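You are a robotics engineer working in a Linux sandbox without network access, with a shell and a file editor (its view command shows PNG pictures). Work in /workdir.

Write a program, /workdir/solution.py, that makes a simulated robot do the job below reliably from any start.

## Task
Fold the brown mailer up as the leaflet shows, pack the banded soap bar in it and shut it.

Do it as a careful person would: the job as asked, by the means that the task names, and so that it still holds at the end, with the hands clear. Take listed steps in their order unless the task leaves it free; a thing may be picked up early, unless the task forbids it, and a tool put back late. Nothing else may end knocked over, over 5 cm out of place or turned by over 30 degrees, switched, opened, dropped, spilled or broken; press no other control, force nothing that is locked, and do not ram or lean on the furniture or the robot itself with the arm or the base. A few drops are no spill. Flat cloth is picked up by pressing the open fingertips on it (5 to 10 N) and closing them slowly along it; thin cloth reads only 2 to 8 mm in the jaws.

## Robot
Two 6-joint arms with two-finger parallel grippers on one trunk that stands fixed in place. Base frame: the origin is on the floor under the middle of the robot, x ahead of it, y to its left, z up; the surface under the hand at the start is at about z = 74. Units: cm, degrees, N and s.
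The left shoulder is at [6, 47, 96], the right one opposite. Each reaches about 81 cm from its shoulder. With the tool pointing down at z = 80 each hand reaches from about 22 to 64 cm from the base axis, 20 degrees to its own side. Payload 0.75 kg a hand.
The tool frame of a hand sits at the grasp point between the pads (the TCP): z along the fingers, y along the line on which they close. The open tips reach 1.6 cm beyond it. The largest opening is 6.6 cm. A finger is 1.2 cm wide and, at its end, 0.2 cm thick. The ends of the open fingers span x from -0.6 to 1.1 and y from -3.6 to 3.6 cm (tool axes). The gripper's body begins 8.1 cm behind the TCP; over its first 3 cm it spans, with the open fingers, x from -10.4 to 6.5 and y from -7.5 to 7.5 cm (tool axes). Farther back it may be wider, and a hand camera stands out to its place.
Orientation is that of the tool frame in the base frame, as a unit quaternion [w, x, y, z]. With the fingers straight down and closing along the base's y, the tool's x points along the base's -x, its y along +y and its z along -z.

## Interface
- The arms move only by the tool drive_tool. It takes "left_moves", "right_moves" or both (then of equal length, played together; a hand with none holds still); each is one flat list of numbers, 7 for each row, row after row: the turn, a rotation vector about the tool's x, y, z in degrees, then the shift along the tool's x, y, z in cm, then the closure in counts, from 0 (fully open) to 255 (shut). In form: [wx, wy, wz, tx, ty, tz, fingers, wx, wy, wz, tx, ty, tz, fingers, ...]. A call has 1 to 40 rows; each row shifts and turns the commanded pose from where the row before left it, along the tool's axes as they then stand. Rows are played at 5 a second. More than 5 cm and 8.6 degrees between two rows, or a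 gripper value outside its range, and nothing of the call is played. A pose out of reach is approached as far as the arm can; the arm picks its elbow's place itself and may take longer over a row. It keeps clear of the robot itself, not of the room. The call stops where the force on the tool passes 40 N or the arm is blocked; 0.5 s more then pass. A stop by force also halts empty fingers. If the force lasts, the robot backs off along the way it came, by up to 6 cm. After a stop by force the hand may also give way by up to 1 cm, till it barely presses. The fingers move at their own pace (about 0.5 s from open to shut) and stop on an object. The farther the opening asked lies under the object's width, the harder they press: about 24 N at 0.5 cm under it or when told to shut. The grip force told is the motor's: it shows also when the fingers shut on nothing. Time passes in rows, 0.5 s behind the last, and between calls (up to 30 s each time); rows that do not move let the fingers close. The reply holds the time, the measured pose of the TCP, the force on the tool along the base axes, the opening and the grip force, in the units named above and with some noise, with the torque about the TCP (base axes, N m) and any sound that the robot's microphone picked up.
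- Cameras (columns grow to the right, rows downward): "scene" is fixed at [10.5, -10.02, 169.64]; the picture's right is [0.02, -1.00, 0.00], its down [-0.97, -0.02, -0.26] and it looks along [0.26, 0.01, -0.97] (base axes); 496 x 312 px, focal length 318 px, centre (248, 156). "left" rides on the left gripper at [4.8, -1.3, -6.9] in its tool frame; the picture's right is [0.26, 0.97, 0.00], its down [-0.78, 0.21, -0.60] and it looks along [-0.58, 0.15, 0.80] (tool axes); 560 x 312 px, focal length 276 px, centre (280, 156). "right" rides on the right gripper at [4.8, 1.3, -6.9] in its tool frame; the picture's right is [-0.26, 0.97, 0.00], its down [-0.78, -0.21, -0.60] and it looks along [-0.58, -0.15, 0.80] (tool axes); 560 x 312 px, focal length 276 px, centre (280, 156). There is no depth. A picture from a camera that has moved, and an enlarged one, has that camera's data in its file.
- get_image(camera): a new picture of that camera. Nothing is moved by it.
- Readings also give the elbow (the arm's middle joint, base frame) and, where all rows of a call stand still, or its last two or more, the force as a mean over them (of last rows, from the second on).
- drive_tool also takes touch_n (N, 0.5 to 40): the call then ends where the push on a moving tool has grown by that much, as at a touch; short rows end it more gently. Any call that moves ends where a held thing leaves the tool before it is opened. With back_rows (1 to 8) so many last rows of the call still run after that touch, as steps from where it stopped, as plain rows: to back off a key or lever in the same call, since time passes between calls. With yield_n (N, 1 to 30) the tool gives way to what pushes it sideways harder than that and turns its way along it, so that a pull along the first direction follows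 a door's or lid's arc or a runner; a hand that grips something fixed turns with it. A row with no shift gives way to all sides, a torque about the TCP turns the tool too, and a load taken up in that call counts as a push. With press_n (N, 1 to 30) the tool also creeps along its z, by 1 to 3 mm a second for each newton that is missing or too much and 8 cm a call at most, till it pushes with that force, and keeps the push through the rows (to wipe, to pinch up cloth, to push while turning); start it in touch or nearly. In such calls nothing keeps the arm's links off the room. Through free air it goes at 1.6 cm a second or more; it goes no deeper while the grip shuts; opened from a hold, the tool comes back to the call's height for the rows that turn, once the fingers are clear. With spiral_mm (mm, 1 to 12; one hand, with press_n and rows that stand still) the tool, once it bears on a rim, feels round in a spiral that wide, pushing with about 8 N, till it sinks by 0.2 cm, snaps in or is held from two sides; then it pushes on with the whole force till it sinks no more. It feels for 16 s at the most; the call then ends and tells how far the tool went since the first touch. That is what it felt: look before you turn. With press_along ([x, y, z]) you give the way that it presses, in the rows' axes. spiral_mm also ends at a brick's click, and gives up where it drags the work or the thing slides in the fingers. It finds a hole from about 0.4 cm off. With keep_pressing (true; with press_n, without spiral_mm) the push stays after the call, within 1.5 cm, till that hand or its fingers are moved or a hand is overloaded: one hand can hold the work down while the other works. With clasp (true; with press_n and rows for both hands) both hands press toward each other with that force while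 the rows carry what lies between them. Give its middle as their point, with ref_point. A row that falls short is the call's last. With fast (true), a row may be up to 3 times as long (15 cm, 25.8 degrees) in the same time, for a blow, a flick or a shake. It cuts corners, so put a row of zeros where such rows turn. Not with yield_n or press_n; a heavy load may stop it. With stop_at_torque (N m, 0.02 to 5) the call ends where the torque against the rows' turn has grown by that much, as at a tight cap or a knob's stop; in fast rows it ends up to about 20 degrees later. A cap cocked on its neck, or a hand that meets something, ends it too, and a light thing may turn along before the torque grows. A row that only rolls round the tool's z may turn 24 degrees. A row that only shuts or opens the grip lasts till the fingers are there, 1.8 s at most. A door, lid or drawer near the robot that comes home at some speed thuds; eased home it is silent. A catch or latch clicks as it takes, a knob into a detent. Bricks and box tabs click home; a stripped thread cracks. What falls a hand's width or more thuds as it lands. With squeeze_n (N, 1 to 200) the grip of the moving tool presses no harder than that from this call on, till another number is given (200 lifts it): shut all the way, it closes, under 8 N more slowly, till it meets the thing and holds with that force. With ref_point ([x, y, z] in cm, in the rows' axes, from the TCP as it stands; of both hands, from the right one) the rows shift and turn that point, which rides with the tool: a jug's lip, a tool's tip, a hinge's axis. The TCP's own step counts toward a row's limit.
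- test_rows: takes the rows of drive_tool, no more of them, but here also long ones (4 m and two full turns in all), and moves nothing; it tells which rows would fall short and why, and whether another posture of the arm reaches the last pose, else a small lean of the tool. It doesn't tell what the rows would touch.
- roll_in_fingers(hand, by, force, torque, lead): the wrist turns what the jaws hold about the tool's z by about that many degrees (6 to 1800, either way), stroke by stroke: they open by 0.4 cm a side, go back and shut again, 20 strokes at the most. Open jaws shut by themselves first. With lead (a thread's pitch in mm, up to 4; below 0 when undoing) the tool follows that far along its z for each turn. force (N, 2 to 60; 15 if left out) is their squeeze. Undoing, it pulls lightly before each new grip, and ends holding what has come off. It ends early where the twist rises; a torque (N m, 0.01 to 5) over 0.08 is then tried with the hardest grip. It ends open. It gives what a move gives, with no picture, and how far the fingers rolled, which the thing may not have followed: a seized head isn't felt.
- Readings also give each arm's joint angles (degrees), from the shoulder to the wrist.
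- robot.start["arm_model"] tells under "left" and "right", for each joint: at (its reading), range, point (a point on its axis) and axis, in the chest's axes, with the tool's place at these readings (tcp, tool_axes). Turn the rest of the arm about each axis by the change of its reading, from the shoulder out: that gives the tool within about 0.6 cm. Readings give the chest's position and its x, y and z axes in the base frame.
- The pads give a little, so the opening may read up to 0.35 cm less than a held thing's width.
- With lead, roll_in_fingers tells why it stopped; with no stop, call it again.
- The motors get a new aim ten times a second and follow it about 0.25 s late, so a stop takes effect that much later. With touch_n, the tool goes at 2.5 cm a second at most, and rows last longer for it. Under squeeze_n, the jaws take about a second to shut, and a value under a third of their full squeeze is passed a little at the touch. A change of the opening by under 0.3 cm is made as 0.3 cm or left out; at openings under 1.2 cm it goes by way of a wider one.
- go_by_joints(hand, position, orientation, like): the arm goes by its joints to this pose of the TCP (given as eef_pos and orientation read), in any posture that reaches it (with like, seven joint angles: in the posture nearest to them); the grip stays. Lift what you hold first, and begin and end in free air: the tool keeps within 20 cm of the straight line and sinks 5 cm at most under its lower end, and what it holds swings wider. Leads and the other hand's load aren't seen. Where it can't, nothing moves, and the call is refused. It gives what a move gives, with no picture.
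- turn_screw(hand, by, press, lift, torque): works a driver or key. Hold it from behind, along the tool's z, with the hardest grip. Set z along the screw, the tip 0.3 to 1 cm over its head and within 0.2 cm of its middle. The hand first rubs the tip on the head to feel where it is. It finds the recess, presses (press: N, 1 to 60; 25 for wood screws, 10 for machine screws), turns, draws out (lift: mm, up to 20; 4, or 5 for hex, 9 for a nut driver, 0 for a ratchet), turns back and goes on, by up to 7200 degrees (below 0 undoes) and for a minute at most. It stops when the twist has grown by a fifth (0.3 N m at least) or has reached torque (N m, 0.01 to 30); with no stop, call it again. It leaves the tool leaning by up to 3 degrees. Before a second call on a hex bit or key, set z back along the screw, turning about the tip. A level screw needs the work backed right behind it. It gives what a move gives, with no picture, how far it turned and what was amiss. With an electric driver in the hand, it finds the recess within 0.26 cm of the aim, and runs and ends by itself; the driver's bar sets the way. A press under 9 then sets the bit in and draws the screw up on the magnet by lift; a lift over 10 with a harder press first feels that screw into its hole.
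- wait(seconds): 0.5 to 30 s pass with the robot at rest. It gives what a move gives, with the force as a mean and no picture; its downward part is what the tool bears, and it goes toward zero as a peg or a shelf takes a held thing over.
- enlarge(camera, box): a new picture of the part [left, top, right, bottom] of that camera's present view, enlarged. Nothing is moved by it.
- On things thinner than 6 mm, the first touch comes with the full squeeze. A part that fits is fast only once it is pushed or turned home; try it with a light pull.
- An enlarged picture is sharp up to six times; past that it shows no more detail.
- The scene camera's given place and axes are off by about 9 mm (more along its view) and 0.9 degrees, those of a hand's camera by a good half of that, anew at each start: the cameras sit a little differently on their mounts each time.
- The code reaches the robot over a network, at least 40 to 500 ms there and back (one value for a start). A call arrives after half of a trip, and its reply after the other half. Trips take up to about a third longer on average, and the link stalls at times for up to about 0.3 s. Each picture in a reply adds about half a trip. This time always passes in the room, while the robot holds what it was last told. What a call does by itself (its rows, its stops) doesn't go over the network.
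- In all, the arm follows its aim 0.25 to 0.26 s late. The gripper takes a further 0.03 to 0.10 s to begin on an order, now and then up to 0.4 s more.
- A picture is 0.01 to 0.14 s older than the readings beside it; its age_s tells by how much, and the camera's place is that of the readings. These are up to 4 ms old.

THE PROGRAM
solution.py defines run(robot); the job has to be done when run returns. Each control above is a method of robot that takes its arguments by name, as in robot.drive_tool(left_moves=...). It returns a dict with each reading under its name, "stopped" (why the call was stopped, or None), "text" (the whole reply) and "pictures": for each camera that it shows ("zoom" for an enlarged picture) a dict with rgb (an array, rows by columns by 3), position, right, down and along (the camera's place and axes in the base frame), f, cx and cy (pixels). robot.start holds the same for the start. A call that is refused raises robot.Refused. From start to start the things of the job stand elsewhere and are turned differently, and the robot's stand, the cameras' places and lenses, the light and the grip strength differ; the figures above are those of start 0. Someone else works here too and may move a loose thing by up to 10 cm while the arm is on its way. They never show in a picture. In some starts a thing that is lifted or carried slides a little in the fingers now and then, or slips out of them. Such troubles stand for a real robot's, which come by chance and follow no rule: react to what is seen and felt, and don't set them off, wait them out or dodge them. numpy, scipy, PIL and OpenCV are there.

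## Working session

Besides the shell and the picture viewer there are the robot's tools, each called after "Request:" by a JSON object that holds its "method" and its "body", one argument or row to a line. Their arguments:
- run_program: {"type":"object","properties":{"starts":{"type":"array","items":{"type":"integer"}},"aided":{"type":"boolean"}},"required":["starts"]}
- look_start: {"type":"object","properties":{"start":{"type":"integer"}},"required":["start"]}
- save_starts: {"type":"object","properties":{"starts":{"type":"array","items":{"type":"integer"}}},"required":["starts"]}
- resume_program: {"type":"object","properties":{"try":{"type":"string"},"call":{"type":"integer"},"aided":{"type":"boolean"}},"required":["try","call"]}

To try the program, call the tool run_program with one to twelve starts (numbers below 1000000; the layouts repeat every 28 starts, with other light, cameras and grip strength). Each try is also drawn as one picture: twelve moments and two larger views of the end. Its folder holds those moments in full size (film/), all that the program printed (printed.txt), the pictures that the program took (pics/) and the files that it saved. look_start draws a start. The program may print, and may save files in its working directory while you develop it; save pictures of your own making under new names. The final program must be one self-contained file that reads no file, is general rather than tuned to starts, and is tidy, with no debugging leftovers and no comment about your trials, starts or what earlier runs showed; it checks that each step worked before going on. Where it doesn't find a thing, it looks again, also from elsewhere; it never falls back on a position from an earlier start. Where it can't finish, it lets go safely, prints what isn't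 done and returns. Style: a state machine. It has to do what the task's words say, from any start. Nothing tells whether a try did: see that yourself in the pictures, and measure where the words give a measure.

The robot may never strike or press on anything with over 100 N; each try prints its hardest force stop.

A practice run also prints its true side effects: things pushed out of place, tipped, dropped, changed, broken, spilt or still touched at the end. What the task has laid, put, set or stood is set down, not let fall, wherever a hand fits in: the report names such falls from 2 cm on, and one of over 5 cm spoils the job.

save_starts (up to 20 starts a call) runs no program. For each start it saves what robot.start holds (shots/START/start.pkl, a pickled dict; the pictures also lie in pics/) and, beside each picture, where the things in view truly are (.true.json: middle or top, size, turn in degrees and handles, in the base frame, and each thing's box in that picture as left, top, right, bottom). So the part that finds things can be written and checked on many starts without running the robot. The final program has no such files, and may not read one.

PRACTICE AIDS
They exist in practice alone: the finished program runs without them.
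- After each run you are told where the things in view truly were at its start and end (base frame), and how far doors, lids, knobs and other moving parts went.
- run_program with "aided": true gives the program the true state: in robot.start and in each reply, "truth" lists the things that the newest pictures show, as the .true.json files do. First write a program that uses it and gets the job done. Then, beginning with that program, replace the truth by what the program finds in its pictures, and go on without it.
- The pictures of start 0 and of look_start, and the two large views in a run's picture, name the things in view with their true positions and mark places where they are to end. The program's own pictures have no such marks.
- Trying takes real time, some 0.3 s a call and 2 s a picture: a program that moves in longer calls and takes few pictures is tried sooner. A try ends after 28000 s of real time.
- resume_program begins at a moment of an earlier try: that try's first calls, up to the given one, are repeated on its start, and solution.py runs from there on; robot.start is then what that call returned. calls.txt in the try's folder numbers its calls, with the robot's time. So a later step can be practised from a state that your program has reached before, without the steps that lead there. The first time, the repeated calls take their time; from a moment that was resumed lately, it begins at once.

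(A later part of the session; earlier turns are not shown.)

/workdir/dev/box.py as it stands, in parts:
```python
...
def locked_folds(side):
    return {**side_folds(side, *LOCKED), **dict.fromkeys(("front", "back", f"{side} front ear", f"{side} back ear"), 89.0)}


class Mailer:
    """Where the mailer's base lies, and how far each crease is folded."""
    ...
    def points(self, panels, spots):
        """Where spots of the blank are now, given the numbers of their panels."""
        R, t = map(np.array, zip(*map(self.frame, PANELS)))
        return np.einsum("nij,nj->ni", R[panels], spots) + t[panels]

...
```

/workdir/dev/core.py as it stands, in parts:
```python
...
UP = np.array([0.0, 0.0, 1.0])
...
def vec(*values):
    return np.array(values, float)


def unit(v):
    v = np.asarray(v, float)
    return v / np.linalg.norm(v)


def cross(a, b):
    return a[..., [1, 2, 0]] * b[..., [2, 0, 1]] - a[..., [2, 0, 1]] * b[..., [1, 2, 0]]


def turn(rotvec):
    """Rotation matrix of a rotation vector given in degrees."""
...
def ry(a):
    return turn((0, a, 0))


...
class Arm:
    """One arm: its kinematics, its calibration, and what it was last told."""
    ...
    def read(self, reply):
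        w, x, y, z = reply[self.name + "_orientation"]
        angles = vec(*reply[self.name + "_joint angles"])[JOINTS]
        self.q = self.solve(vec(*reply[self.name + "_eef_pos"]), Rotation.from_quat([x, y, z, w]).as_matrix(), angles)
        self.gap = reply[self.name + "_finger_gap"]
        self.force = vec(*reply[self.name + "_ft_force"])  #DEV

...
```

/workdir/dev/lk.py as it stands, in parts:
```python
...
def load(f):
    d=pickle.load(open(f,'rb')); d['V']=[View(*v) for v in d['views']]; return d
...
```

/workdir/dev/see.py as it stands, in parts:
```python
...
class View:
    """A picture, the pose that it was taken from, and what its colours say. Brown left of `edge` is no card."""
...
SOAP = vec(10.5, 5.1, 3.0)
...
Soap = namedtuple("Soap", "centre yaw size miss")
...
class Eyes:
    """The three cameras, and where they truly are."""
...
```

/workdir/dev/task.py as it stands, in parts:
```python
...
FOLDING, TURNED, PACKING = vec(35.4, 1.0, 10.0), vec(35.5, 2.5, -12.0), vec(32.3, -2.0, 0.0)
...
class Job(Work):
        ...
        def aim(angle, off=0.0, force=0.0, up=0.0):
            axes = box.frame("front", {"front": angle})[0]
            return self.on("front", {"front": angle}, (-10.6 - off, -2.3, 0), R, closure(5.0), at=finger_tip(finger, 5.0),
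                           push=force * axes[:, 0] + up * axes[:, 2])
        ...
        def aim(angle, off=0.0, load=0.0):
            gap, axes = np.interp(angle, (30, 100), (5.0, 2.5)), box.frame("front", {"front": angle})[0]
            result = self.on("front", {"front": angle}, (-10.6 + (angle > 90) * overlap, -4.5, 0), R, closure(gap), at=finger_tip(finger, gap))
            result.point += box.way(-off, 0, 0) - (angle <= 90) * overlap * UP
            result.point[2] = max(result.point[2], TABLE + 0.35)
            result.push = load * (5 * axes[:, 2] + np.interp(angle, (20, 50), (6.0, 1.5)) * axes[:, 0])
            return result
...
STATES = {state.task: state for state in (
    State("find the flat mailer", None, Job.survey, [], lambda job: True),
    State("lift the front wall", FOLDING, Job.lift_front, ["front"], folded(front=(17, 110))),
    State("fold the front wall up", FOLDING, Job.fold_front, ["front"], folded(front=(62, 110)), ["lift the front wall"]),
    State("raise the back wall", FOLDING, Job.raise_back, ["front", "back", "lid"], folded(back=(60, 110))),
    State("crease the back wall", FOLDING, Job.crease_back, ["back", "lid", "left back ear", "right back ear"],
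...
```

```bash
cd /workdir; cat > dev/reachscan.py <<'EOF'
import sys,pickle,inspect
exec(''.join(open(f'/workdir/dev/{f}.py').read() for f in('core','box','see','task')))
L0=sum(open(f'/workdir/dev/{f}.py').read().count('\n') for f in('core','box','see'))
class Rob:
    wait=lambda s,**k:None
    start=pickle.load(open('/workdir/shots/15/start.pkl','rb'))
SO=Soap(vec(64.4,-12.1,74),52,SOAP,0); soap_in_place=lambda *a:True; Eyes.hand_view=lambda *a:None
def uv(u,v,yaw): return vec((u-v)/2**.5,(u+v)/2**.5,yaw)
S=eval(sys.argv[1]); sites={id(FOLDING):uv(*S[0]),id(TURNED):uv(*S[1]),id(PACKING):uv(*S[2])}; print(list(sites.values()))
class Mock(Job):
    def look(s,*a,**k): pass
    def confirm(s): pass
    def site(s,p): return sites[id(p)]
    def carry_soap(s,soap,way,**o): s.hands.move({'right':way},**o)
    def shut_on_card(s,name,aim): s.hands.move({name:aim},free=False)
    def sight_soap(s): return SO
    def say(s,*a): pass
    def note(s,*a,**k): pass
job=Mock(Rob()); H=job.hands; job.box=Mailer(*sites[id(FOLDING)]); log={}
def dist(h,a,R=None):
    R=a.R if R is None else R
    return np.linalg.norm(a.point-R@a.at-20*R[:,2]-H[h].points[1])
def move(ways,**o):
    st=[f for f in inspect.stack()[1:] if f.function not in('<module>','<lambda>','together','approach','hold','shut_on_card','withdraw','carry_soap')]
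    for h,w in ways.items():
        w=[w] if isinstance(w,Aim) else list(w)
        for a in w:
            d=dist(h,a)-58.0
            if d>0:
                ly=next((k for k in sorted(range(-60,61),key=abs) if dist(h,a,a.R@ry(k))<58),99)
                r=(a.point-H[h].points[1])*(1,1,0); ax=unit(cross(r,UP))
                lr=next((k for k in range(60) if dist(h,a,turn(ax*k)@a.R)<58),99)
                key=(h[0],'<'.join(f.function for f in st[:2])); log[key]=max(log.get(key,(0,)),(round(d,1),ly,lr))
        H[h].aim=w[-1]; H[h].gap=0.85
    H.clicks+=1
H.move=H.travel=move; H.settle=lambda *a:None
Arm.where=lambda s,at=None: s.aim.point
for i,st in enumerate(list(STATES.values())[1:],1):
    job.box=Mailer(*job.site(TURNED if st.place is None else st.place),job.box.folds); log.clear()
    st.act(job)
    job.box.folds.update({3:dict(front=76),4:dict(lid=4),5:dict(front=68,back=80),6:dict(front=68,back=83),7:dict(front=74),8:dict(lid=4),10:dict(lid=4),11:dict(lid=-43)}.get(i,{}))
    print(i,st.task,'; '.join(f'{k[0]} {k[1]} {v[0]} y{v[1]} r{v[2]}' for k,v in log.items()))
EOF
python3 dev/reachscan.py "[(35,-25,15),(35,-27,0),(35,-30,10)]"; python3 dev/reachscan.py "[(39,-25,15),(35,-27,-12),(35,-30,25)]"
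```

```text
[array([42.42640687,  7.07106781, 15.        ]), array([43.84062043,  5.65685425,  0.        ]), array([45.96194078,  3.53553391, 10.        ])]
1 lift the front wall r lift_front 0.3 y-1 r1
2 fold the front wall up 
3 raise the back wall r pinch_front<raise_back 3.1 y-14 r9; r tip_up<raise_back 3.1 y-14 r9; r raise_back 3.1 y-14 r9; r let_go<raise_back 3.1 y-14 r9; r hold_floor<raise_back 3.0 y-15 r9
4 crease the back wall 
5 fold the left ears in 
6 fold the right ears in r fold_ear<fold_ears 1.4 y-7 r6
7 raise the left wall 
8 roll the left wall in 
9 raise the right wall 
10 roll the right wall in 
11 open the lid wide r open_lid 3.0 y-20 r12
12 pack the soap bar r take_soap<pack_soap 11.4 y-34 r31; r pack_soap 7.2 y-32 r20
13 fold the tuck flap r take_flap<fold_tuck 14.9 y99 r99; r twist<fold_tuck 14.0 y99 r99; r let_go<fold_tuck 0.9 y99 r6
14 turn the wings in r take_flap<turn_wings 7.8 y-35 r99; r twist<turn_wings 7.2 y-34 r99
15 fold the right wing r crimp<fold_wing 6.2 y-32 r99
16 fold the left wing r take_flap<fold_wing 3.4 y-12 r10; r let_go<fold_wing 3.5 y-13 r10
17 bring the lid forward r lower_lid 12.9 y-38 r99
18 shut the lid r shut_lid 11.4 y-46 r35
[array([45.254834  ,  9.89949494, 15.        ]), array([ 43.84062043,   5.65685425, -12.        ]), array([45.96194078,  3.53553391, 25.        ])]
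1 lift the front wall r lift_front 4.0 y-16 r11
2 fold the front wall up r sweep_front<fold_front 3.7 y-22 r11
3 raise the back wall r pinch_front<raise_back 7.0 y-39 r21; r tip_up<raise_back 7.0 y-39 r21; r raise_back 7.0 y99 r21; r let_go<raise_back 7.0 y-39 r21; r hold_floor<raise_back 7.0 y99 r21
4 crease the back wall 
5 fold the left ears in r hold_floor<fold_ears 1.3 y7 r4; r fold_ear<fold_ears 1.3 y7 r4; r fold_ears 1.1 y6 r4
6 fold the right ears in r fold_ear<fold_ears 5.3 y99 r28
7 raise the left wall 
8 roll the left wall in 
9 raise the right wall 
10 roll the right wall in 
11 open the lid wide r open_lid 4.0 y-22 r18
12 pack the soap bar r take_soap<pack_soap 11.4 y-34 r31; r pack_soap 7.1 y99 r19
13 fold the tuck flap r take_flap<fold_tuck 22.8 y99 r99; r twist<fold_tuck 20.9 y99 r99; r let_go<fold_tuck 7.1 y99 r99
14 turn the wings in r take_flap<turn_wings 16.9 y99 r99; r twist<turn_wings 15.0 y99 r99; r let_go<turn_wings 3.4 y-10 r11
15 fold the right wing r crimp<fold_wing 14.4 y99 r99
16 fold the left wing r take_flap<fold_wing 4.6 y-14 r13; r let_go<fold_wing 4.6 y-14 r13
17 bring the lid forward r lower_lid 18.9 y-56 r99
18 shut the lid r shut_lid 14.1 y99 r43
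```

```bash
cd /workdir; python3 - <<'EOF'
src=open('dev/reachscan.py').read()
import sys
sys.argv=['x','[(35,-25,15),(35,-27,0),(35,-30,10)]']
head=src[:src.index('for i,st in enumerate')]
head=head.replace("ly=next(","ly=0 and next(").replace("lr=next(","lr=0 and next(")
exec(head)
base={**locked_folds('left'),**locked_folds('right'),'lid':4}
res=[]
for u in (32,35):
  for v in (-14,-18,-22,-26,-30,-35):
    row=[]
    for yaw in (-10,-20,-30,-40,-50):
        sites[id(PACKING)]=uv(u,v,yaw); job.box=Mailer(*sites[id(PACKING)],base); per={}
        for i,st in list(enumerate(STATES.values()))[11:]:
            log.clear(); st.act(job); job.box.folds.update({11:dict(lid=-43)}.get(i,{}))
            for (h,k),d in log.items():
                if 'take_soap' not in k and i!=12: per[h]=max(per.get(h,(0,0)),(d[0],i))
        row.append(f"{yaw}: "+' '.join(f'{h}{per.get(h,(0,0))[0]:.0f}({per.get(h,(0,0))[1]})' for h in 'lr').ljust(16))
    print(u,v,' '.join(row))
EOF
```

```text
[array([42.42640687,  7.07106781, 15.        ]), array([43.84062043,  5.65685425,  0.        ]), array([45.96194078,  3.53553391, 10.        ])]
32 -14 -10: l0(0) r6(18)     -20: l0(0) r5(11)     -30: l2(14) r9(11)    -40: l6(14) r12(11)   -50: l11(14) r16(11) 
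32 -18 -10: l0(0) r5(18)     -20: l0(14) r3(18)    -30: l5(14) r6(11)    -40: l10(14) r10(11)  -50: l14(14) r14(11) 
32 -22 -10: l0(0) r4(18)     -20: l4(14) r2(18)    -30: l9(14) r4(11)    -40: l14(14) r8(11)   -50: l18(14) r11(11) 
32 -26 -10: l1(14) r4(18)    -20: l7(14) r2(18)    -30: l12(14) r2(11)   -40: l17(14) r5(11)   -50: l22(14) r9(11)  
32 -30 -10: l4(14) r5(18)    -20: l10(14) r3(18)   -30: l16(14) r1(18)   -40: l21(14) r3(11)   -50: l26(14) r7(11)  
32 -35 -10: l9(14) r5(18)    -20: l15(14) r3(18)   -30: l20(14) r1(18)   -40: l26(14) r1(11)   -50: l30(14) r5(11)  
35 -14 -10: l0(0) r8(18)     -20: l0(0) r7(11)     -30: l4(14) r11(11)   -40: l8(14) r15(11)   -50: l12(14) r18(11) 
35 -18 -10: l0(0) r8(18)     -20: l2(14) r6(18)    -30: l7(14) r8(11)    -40: l11(14) r12(11)  -50: l15(14) r16(11) 
35 -22 -10: l0(0) r7(18)     -20: l5(14) r5(18)    -30: l10(14) r6(11)   -40: l15(14) r10(11)  -50: l19(14) r14(11) 
35 -26 -10: l3(14) r7(18)    -20: l8(14) r5(18)    -30: l14(14) r4(11)   -40: l19(14) r8(11)   -50: l23(14) r12(11) 
35 -30 -10: l6(14) r8(18)    -20: l12(14) r6(18)   -30: l17(14) r4(18)   -40: l22(14) r6(11)   -50: l26(14) r10(11) 
35 -35 -10: l10(14) r8(18)   -20: l16(14) r6(18)   -30: l22(14) r4(18)   -40: l27(14) r4(11)   -50: l31(14) r8(11)  
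```

```bash
cd /workdir; cat > /tmp/m.py <<'EOF'
import sys,pickle
exec(''.join(open(f'/workdir/dev/{f}.py').read() for f in('core','box','see')))
rows=[]
for f in sys.argv[1:]:
    d=pickle.load(open(f,'rb')); ims=[];ms=[]
    for raw in d['views']:
        v=View(raw[0],raw[1]); im=cv2.resize(raw[0]['rgb'],(500,280)); m=np.dstack([v.card*200,v.bare*200,v.green*255]).astype('u1'); ims.append(im); ms.append(cv2.resize(m,(500,280)))
    rows+=[np.hstack(ims),np.hstack(ms)]
cv2.imwrite('/tmp/s.png',np.vstack(rows)[...,::-1])
EOF
python3 /tmp/m.py runs/102_start15/look_001.pkl runs/102_start15/look_010.pkl
```

```text
(no output)
```

View /tmp/s.png

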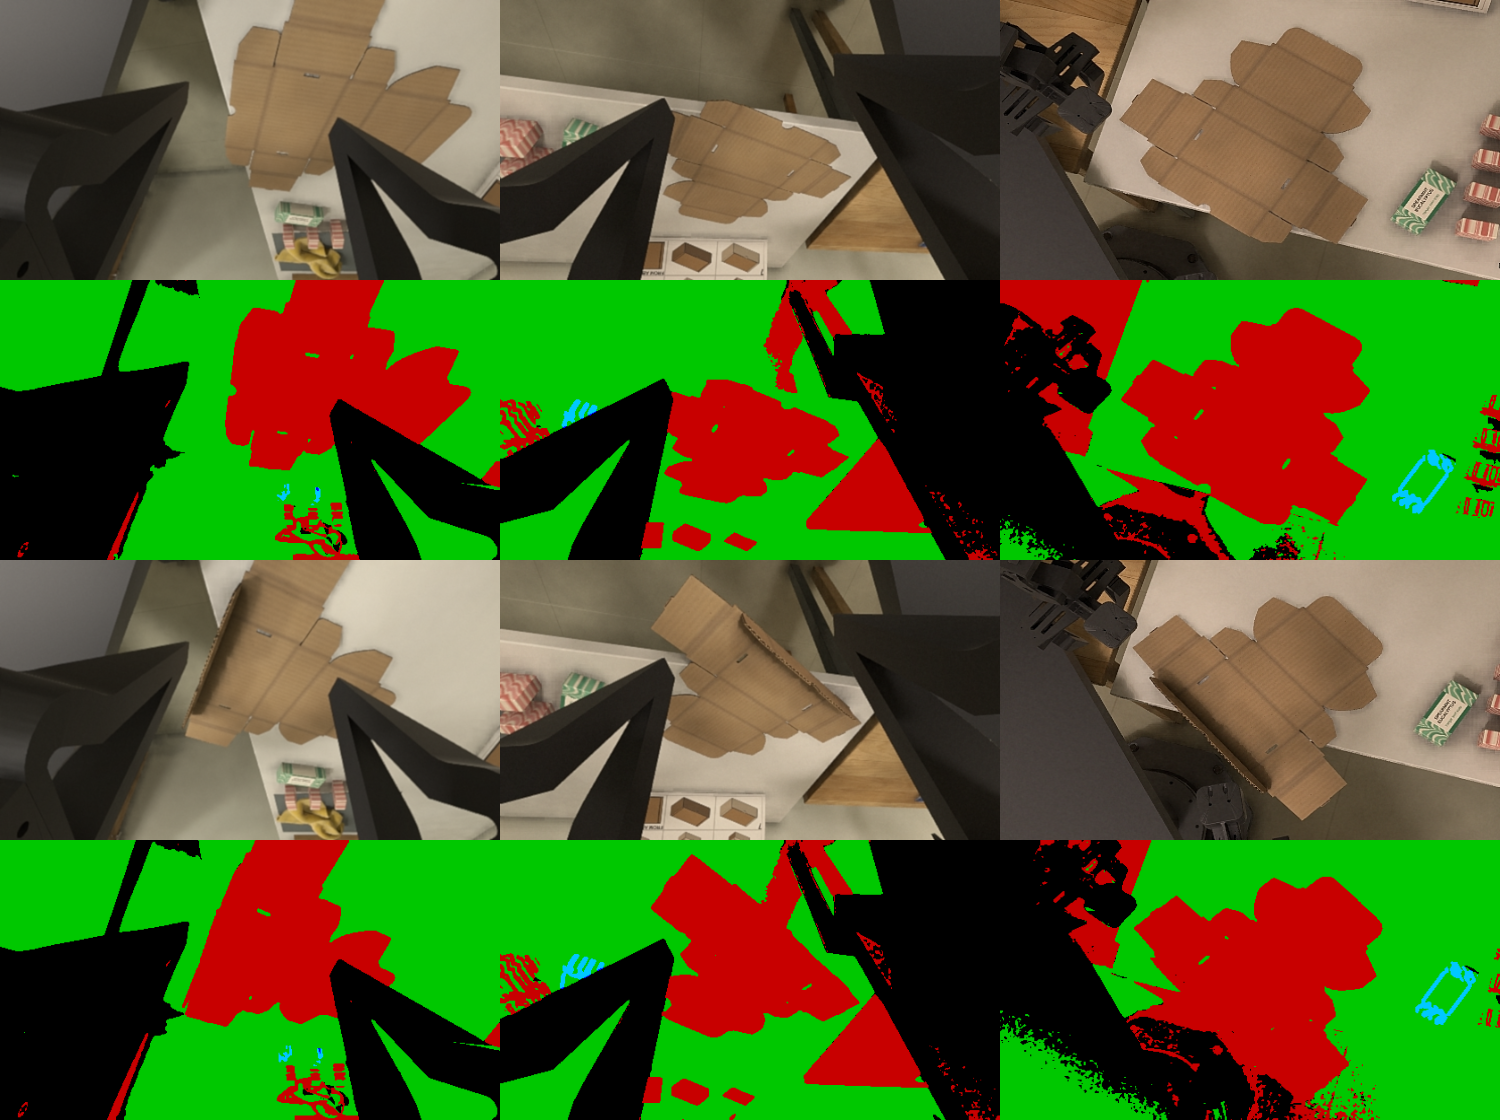

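```bash
cd /workdir; ls; cat dev/core.py
```

```text
__pycache__
dev
ed.py
geo1.py
last.sh
mk.py
mk.sh
mock.py
pics
rect.py
res.py
runs
sheet.py
shots
solution.py
start0
import re
from collections import Counter, namedtuple
from contextlib import suppress

import cv2
import numpy as np
from scipy import ndimage
from scipy.optimize import least_squares
from scipy.spatial.transform import Rotation

HANDS = ("left", "right")
SIDE = {"left": 1, "right": -1}
TABLE = 74.0
UP = np.array([0.0, 0.0, 1.0])


class Trouble(Exception):
    """A step did not come out as it should; it may be tried again."""


class Lost(Exception):
    """The job cannot go on."""


# ---------------------------------------------------------------- geometry

def vec(*values):
    return np.array(values, float)


def unit(v):
    v = np.asarray(v, float)
    return v / np.linalg.norm(v)


def cross(a, b):
    return a[..., [1, 2, 0]] * b[..., [2, 0, 1]] - a[..., [2, 0, 1]] * b[..., [1, 2, 0]]


def turn(rotvec):
    """Rotation matrix of a rotation vector given in degrees."""
    x, y, z = rotvec
    size = (x * x + y * y + z * z) ** 0.5
    if size < 1e-9:
        return np.eye(3)
    k = np.array([[0, -z, y], [z, 0, -x], [-y, x, 0]]) / size
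    angle = np.radians(size)
    return np.eye(3) + np.sin(angle) * k + (1 - np.cos(angle)) * (k @ k)


def rotvec(R):
    """Rotation vector, in degrees, of a rotation matrix."""
    v = vec(R[2, 1] - R[1, 2], R[0, 2] - R[2, 0], R[1, 0] - R[0, 1]) / 2
    sine, cosine = np.sqrt(v @ v), (R[0, 0] + R[1, 1] + R[2, 2] - 1) / 2
    if cosine < -0.9:
        return np.degrees(Rotation.from_matrix(R).as_rotvec())
    return np.degrees(v * (np.arctan2(sine, cosine) / sine if sine > 1e-9 else 1.0))


def rx(a):
    return turn((a, 0, 0))


def ry(a):
    return turn((0, a, 0))


def rz(a):
    return turn((0, 0, a))


def sin(a):
    return np.sin(np.radians(a))


def cos(a):
    return np.cos(np.radians(a))


def wrap(a):
    return (a + 180.0) % 360.0 - 180.0


def tool_axes(z, x):
    """Tool frame with the fingers along z and its x axis as near to x as can be."""
    z = unit(z)
    x = np.asarray(x, float)
    x = unit(x - z * (x @ z))
    return np.column_stack([x, cross(z, x), z])


def lean(forward, sideways):
    """Direction of fingers that point down, tipped this far ahead and to the left (degrees)."""
    size = np.hypot(forward, sideways)
    return vec(forward * sin(size) / max(size, 1e-9), sideways * sin(size) / max(size, 1e-9), -cos(size))


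def slanted(name, tilt, bearing, roll):
    """Axes of a hand whose fingers lean by `tilt` ahead (bearing 0) or toward the other hand's side (90)."""
    s = SIDE[name]
    return tool_axes(lean(tilt * cos(bearing), -s * tilt * sin(bearing)), (-1, 0, 0)) @ rz(s * roll)


DOWN = tool_axes((0, 0, -1), (-1, 0, 0))


# ---------------------------------------------------------------- arms

JOINTS = [0, 1, 3, 4, 5, 6]
FRICTION = vec(0.15, 0.75, 0.25, 0.15, 0.25, 0.15)       # lag of each joint, degrees
STIFFNESS = vec(43, 265, 227, 10.4, 37, 10.4) * 1.5      # N m / rad
FULL_GAP = 6.6
OPEN, SHUT = 0, 255
TIP = vec(0.45, 0.0, 1.6)                                # end of the shut fingers, tool axes


def finger_tip(finger, gap=FULL_GAP):
    """End of the pad of the finger on the tool's +y (1) or -y (-1) side."""
    return TIP + vec(0, finger * gap / 2, 0)


def closure(gap):
    return float(np.clip(SHUT * (1 - gap / FULL_GAP), OPEN, SHUT))


class Aim:
    """Where the tool point `at` is to be, the tool's axes, the closure, and the push there (N)."""

    def __init__(self, point, R, grip=None, at=TIP, push=(0, 0, 0)):
        self.point, self.R, self.grip = np.array(point, float), R, grip
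        self.at, self.push = np.array(at, float), np.array(push, float)

    @property
    def tcp(self):
        return self.point - self.R @ self.at

    def but(self, shift=(0, 0, 0), **changes):
        fields = dict(point=self.point + shift, R=self.R, grip=self.grip, at=self.at, push=self.push)
        return Aim(**{**fields, **changes})


class Arm:
    """One arm: its kinematics, its calibration, and what it was last told."""

    def __init__(self, name, start):
        model = start["arm_model"][name]
        chest = vec(*start["chest position"])
        self.name = name
        self.zero = vec(*model["at"])[JOINTS]
        self.limits = np.array(model["range"], float)[JOINTS]
        self.axes = np.array([unit(model["axis"][j]) for j in JOINTS])
        self.points = np.array(model["point"], float)[JOINTS] + chest
        self.home = (vec(*model["tcp"]) + chest, Rotation.from_matrix(np.array(model["tool_axes"]).T).as_matrix())
        self.offsets, self.shift = np.zeros(6), np.zeros(3)     # true angles and base against the readings
        self.bias, self.friction = np.zeros(6), FRICTION.copy()  # what a command has to lead by
        self.read(start)
        self.command = self.chain(self.q)[:2]
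        self.aim = Aim(*self.pose(), OPEN, at=(0, 0, 0))
        self.goal = self.q.copy()

    def read(self, reply):
        w, x, y, z = reply[self.name + "_orientation"]
        angles = vec(*reply[self.name + "_joint angles"])[JOINTS]
        self.q = self.solve(vec(*reply[self.name + "_eef_pos"]), Rotation.from_quat([x, y, z, w]).as_matrix(), angles)
        self.gap = reply[self.name + "_finger_gap"]
        self.force = vec(*reply[self.name + "_ft_force"])  #DEV

    def correct(self, offsets, shift):
        self.offsets, self.shift = offsets, shift
        self.rest()

    def rest(self):
        """Take the place where the hand is for its aim."""
        self.goal, self.aim = self.q.copy(), Aim(*self.pose(), self.aim.grip, at=(0, 0, 0))

    def chain(self, q):
        R, t = np.eye(3), np.zeros(3)
        axes, points = np.empty((6, 3)), np.empty((6, 3))
        for j in range(6):
            axes[j], points[j] = R @ self.axes[j], R @ self.points[j] + t
            R = R @ turn(self.axes[j] * (q[j] - self.zero[j]))
            t = points[j] - R @ self.points[j]
        return R @ self.home[0] + t, R @ self.home[1], axes, points

    def solve(self, p, R, q):
        q = np.array(q, float)
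        for _ in range(30):
            p1, R1, axes, points = self.chain(q)
            error = np.concatenate([p - p1, 20 * np.radians(rotvec(R @ R1.T))])
            if error @ error < 1e-5:
                break
            J = np.vstack([cross(axes, p1 - points).T, 20 * axes.T])
            step = np.linalg.solve(J.T @ J + 0.01 * np.eye(6), J.T @ error)
            q += np.degrees(step * min(1.0, 0.4 / max(np.abs(step).max(), 1e-9)))
        return q

    def pose(self, q=None):
        """True pose of the TCP at these joint readings."""
        p, R = self.chain((self.q if q is None else q) + self.offsets)[:2]
        return p + self.shift, R

    def where(self, at=None):
        p, R = self.pose()
        return p + R @ (self.aim.at if at is None else at)

    def miss(self):
        """From the aim to where its tool point truly is."""
        return self.where() - self.aim.point

    def posture(self, p, R):
        """Rough joint angles for a pose: elbow up, wrist bent downward."""
        wrist = p - 20 * R[:, 2] - self.points[1]
        reach = np.linalg.norm(wrist)
        half = np.degrees(np.arccos(min(reach / 60.6, 1.0)))
        rise = np.degrees(np.arcsin(wrist[2] / reach))
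        q = vec(np.degrees(np.arctan2(wrist[1], wrist[0])) * self.axes[0, 2], 78.7 - rise - half, 2 * half + 11.3, 0, 0, 0)
        axes = self.chain(q)[2]
        forearm = unit(axes[3] * np.sign(axes[3] @ wrist))
        under = cross(axes[4], forearm)
        q[3] = np.degrees(np.arctan2(R[:, 2] @ cross(axes[3], under), R[:, 2] @ under))
        q[4] = np.degrees(np.arccos(np.clip(R[:, 2] @ forearm, -1, 1)))
        _, bent, axes, _ = self.chain(q)
        q[5] = rotvec(R @ bent.T) @ axes[5]
        return q

    def readings_for(self, p, R, near=None):
        seed = self.posture(p - self.shift, R) if near is None else near + self.offsets
        q = self.solve(p - self.shift, R, seed) - self.offsets
        beyond = (q < self.limits[:, 0] + 2) | (q > self.limits[:, 1] - 2)
        if beyond.any() or np.linalg.norm(self.pose(q)[0] - p) > 0.1:
            raise Trouble(f"the {self.name} hand does not reach {np.round(p, 1)}")
        return q

    def reaches(self, aim):
        """Whether the hand gets there with the elbow still bent."""
        try:
            return self.readings_for(aim.tcp, aim.R)[2] > 42
        except Trouble:
            return False

    def give(self, q, at, push):
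        """How far the joints yield to their own weight and to a push at a tool point (degrees)."""
        p, R, axes, points = self.chain(q)
        levers = cross(axes, p + R @ at - points) / 100
        sag = cross(axes, p - 10 * R[:, 2] - points)[:, 2] * vec(0, 0.017, 0.02, 0.04, 0.05, 0)
        return np.degrees(levers @ push / STIFFNESS) + sag


class Hands:
    """Both arms, driven along true poses with their friction and sag made up for."""

    def __init__(self, robot):
        self.robot = robot
        self.arms = {name: Arm(name, robot.start) for name in HANDS}
        for arm in self.arms.values():
            arm.bias = -arm.give(arm.q, TIP, np.zeros(3))
        self.clicks = 0

    def __getitem__(self, name):
        return self.arms[name]

    def take(self, reply):
        self.reply = reply
        self.clicks += "click" in reply.get("heard", "")
        for arm in self.arms.values():
            arm.read(reply)

    def _trace(self, ways, step):
        """Joint readings, tool point, push and closure for every row of the ways."""
        rows = {name: [] for name in ways}
        last = {name: self[name].aim for name in ways}
        q = {name: self[name].goal for name in ways}
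        for i in range(max(len(way) for way in ways.values())):
            legs, count = {}, 1
            for name, way in ways.items():
                a, b = last[name], way[min(i, len(way) - 1)]
                b = b.but(grip=a.grip) if b.grip is None else b
                begin, swing = a.tcp + a.R @ b.at, rotvec(a.R.T @ b.R)
                legs[name], last[name] = (a, b, begin, swing), b
                count = max(count, np.linalg.norm(b.point - begin) / step, np.linalg.norm(swing) / min(6.5, 6 * step),
                            np.linalg.norm(b.push - a.push) / 8)
            count = int(np.ceil(count - 1e-6))
            for name, (a, b, begin, swing) in legs.items():
                for f in np.arange(1, count + 1) / count:
                    R = a.R @ turn(swing * f)
                    q[name] = self[name].readings_for(begin + (b.point - begin) * f - R @ b.at, R, q[name])
                    rows[name].append((q[name], b.at, a.push + (b.push - a.push) * f, a.grip + (b.grip - a.grip) * f))
        return rows, last

    def _shorten(self, commands):
        """The same commands with rows put in wherever one would step too far."""
        short = {name: [] for name in commands}
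        last = {name: self[name].command for name in commands}
        for row in zip(*commands.values()):
            steps = {name: (p - last[name][0], rotvec(last[name][1].T @ R), grip) for name, (p, R, grip) in zip(commands, row)}
            count = int(max(max(np.linalg.norm(shift) / 4.8, np.linalg.norm(swing) / 8.4) for shift, swing, _ in steps.values())) + 1
            for name, (shift, swing, grip) in steps.items():
                p, R = last[name]
                short[name] += [(p + shift * f, R @ turn(swing * f), grip) for f in np.arange(1, count + 1) / count]
                last[name] = short[name][-1][:2]
        return short

    def _play(self, commands, **options):
        """Send commanded poses (p, R, closure), as many for each hand, as rows."""
        commands = self._shorten(commands)
        first, count = 0, len(next(iter(commands.values())))
        while first < count:
            moves, end = {}, min(first + 40, count)
            for name, poses in commands.items():
                (p0, R0), flat = self[name].command, []
                for p, R, grip in poses[first:end]:
                    flat += [*rotvec(R0.T @ R), *(R0.T @ (p - p0)), grip]
                    p0, R0 = p, R
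                moves[name + "_moves"] = [float(v) for v in flat]
            self.take(self.robot.drive_tool(**moves, **options))
            stop = self.reply["stopped"] or ""
            if (stop and "held thing left" not in stop) or "out of reach" in self.reply["text"]:
                for name in HANDS if stop else commands:
                    self[name].rest()
                    self[name].command = self[name].chain(self[name].q)[:2]
                raise Trouble(stop or "a pose was out of reach")
            row = re.search(r"row (\d+)", stop)     # card that gives way between the fingers stops a call too: go on from there
            first = min(first + max(int(row[1]), 1), end) if row else end
            for name, poses in commands.items():
                self[name].command = poses[first - 1][:2]
            if stop:
                self.agree()

    def agree(self):
        """Make the robot's commanded poses the ones kept here; a stop resets those of both hands."""
        for name in HANDS:
            p, R = self[name].command
            x, y, z, w = Rotation.from_matrix(R).as_quat()
            self.take(self.robot.go_by_joints(hand=name, position=[float(v) for v in p], orientation=[float(v) for v in (w, x, y, z)]))

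    def _follow(self, rows, last, free, dwell, **options):
        commands, slip = {}, {}
        for name, trace in rows.items():
            arm, poses = self[name], []
            before, slip[name] = arm.q if free else arm.goal, np.zeros(6)
            for q, at, push, grip in trace:
                slip[name] = np.clip(slip[name] + (q - before) / 0.05, -1, 1)
                rest, before = q + arm.bias + arm.give(q, at, push), q
                poses.append((*arm.chain(rest + arm.friction * slip[name])[:2], grip))
            commands[name] = poses + poses[-1:] * dwell + [(*arm.chain(rest)[:2], grip)]
        self._play(commands, **options)
        for name, trace in rows.items():
            arm = self[name]
            arm.aim, arm.goal = last[name], trace[-1][0]
            if free:
                short = np.clip(arm.goal - arm.q, -1.0, 1.0)
                arm.bias += 0.35 * short
                arm.friction = np.clip(arm.friction + 0.15 * short * slip[name], 0.3 * FRICTION, 2.5 * FRICTION)

    def move(self, ways, step=2.5, free=True, dwell=1, **options):
        """Move each named hand straight through its aims, `step` cm a row. In free air the miss is learnt."""
        ways = {name: [way] if isinstance(way, Aim) else list(way) for name, way in ways.items()}
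        self._follow(*self._trace(ways, step), free, dwell, **options)

    def travel(self, ways):
        """Swing each named hand through its aims by the joints."""
        ways = {name: [way] if isinstance(way, Aim) else list(way) for name, way in ways.items()}
        rows, last = {name: [] for name in ways}, {name: self[name].aim for name in ways}
        q = {name: self[name].goal for name in ways}
        for i in range(max(len(way) for way in ways.values())):
            legs, count = {}, 1
            for name, way in ways.items():
                arm, a, b = self[name], last[name], way[min(i, len(way) - 1)]
                last[name] = b = b.but(grip=a.grip) if b.grip is None else b
                legs[name] = (q[name], arm.readings_for(b.tcp, b.R), a.grip, b)
                q[name] = legs[name][1]
                poses = [arm.chain(v)[:2] for v in np.linspace(*legs[name][:2], 9)]
                for (p0, R0), (p1, R1) in zip(poses, poses[1:]):
                    count = max(count, 8 * np.linalg.norm(p1 - p0) / 3.0, 8 * np.linalg.norm(rotvec(R0.T @ R1)) / 6.5)
            count = int(np.ceil(count))
            for name, (begin, end, grip, b) in legs.items():
                rows[name] += [(begin + (end - begin) * f, b.at, np.zeros(3), grip + (b.grip - grip) * f)
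                               for f in np.arange(1, count + 1) / count]
        self._follow(rows, last, True, 1)

    def settle(self, *names):
        """Bring hands that stand in free air onto their aims. Nothing is learnt from a hand that something holds up."""
        biases = {name: self[name].bias.copy() for name in names}
        for count in range(6):
            off = [name for name in names if 0.12 < np.linalg.norm(self[name].miss()) < (np.inf if count < 3 else 0.5)]
            if not off:
                break
            self.move({name: self[name].aim for name in off})
        for name in names:
            if np.linalg.norm(self[name].miss()) > 0.5:
                print("held up", name, self[name].miss(), self.reply["clock"])  #DEV
                self[name].bias = biases[name]
```

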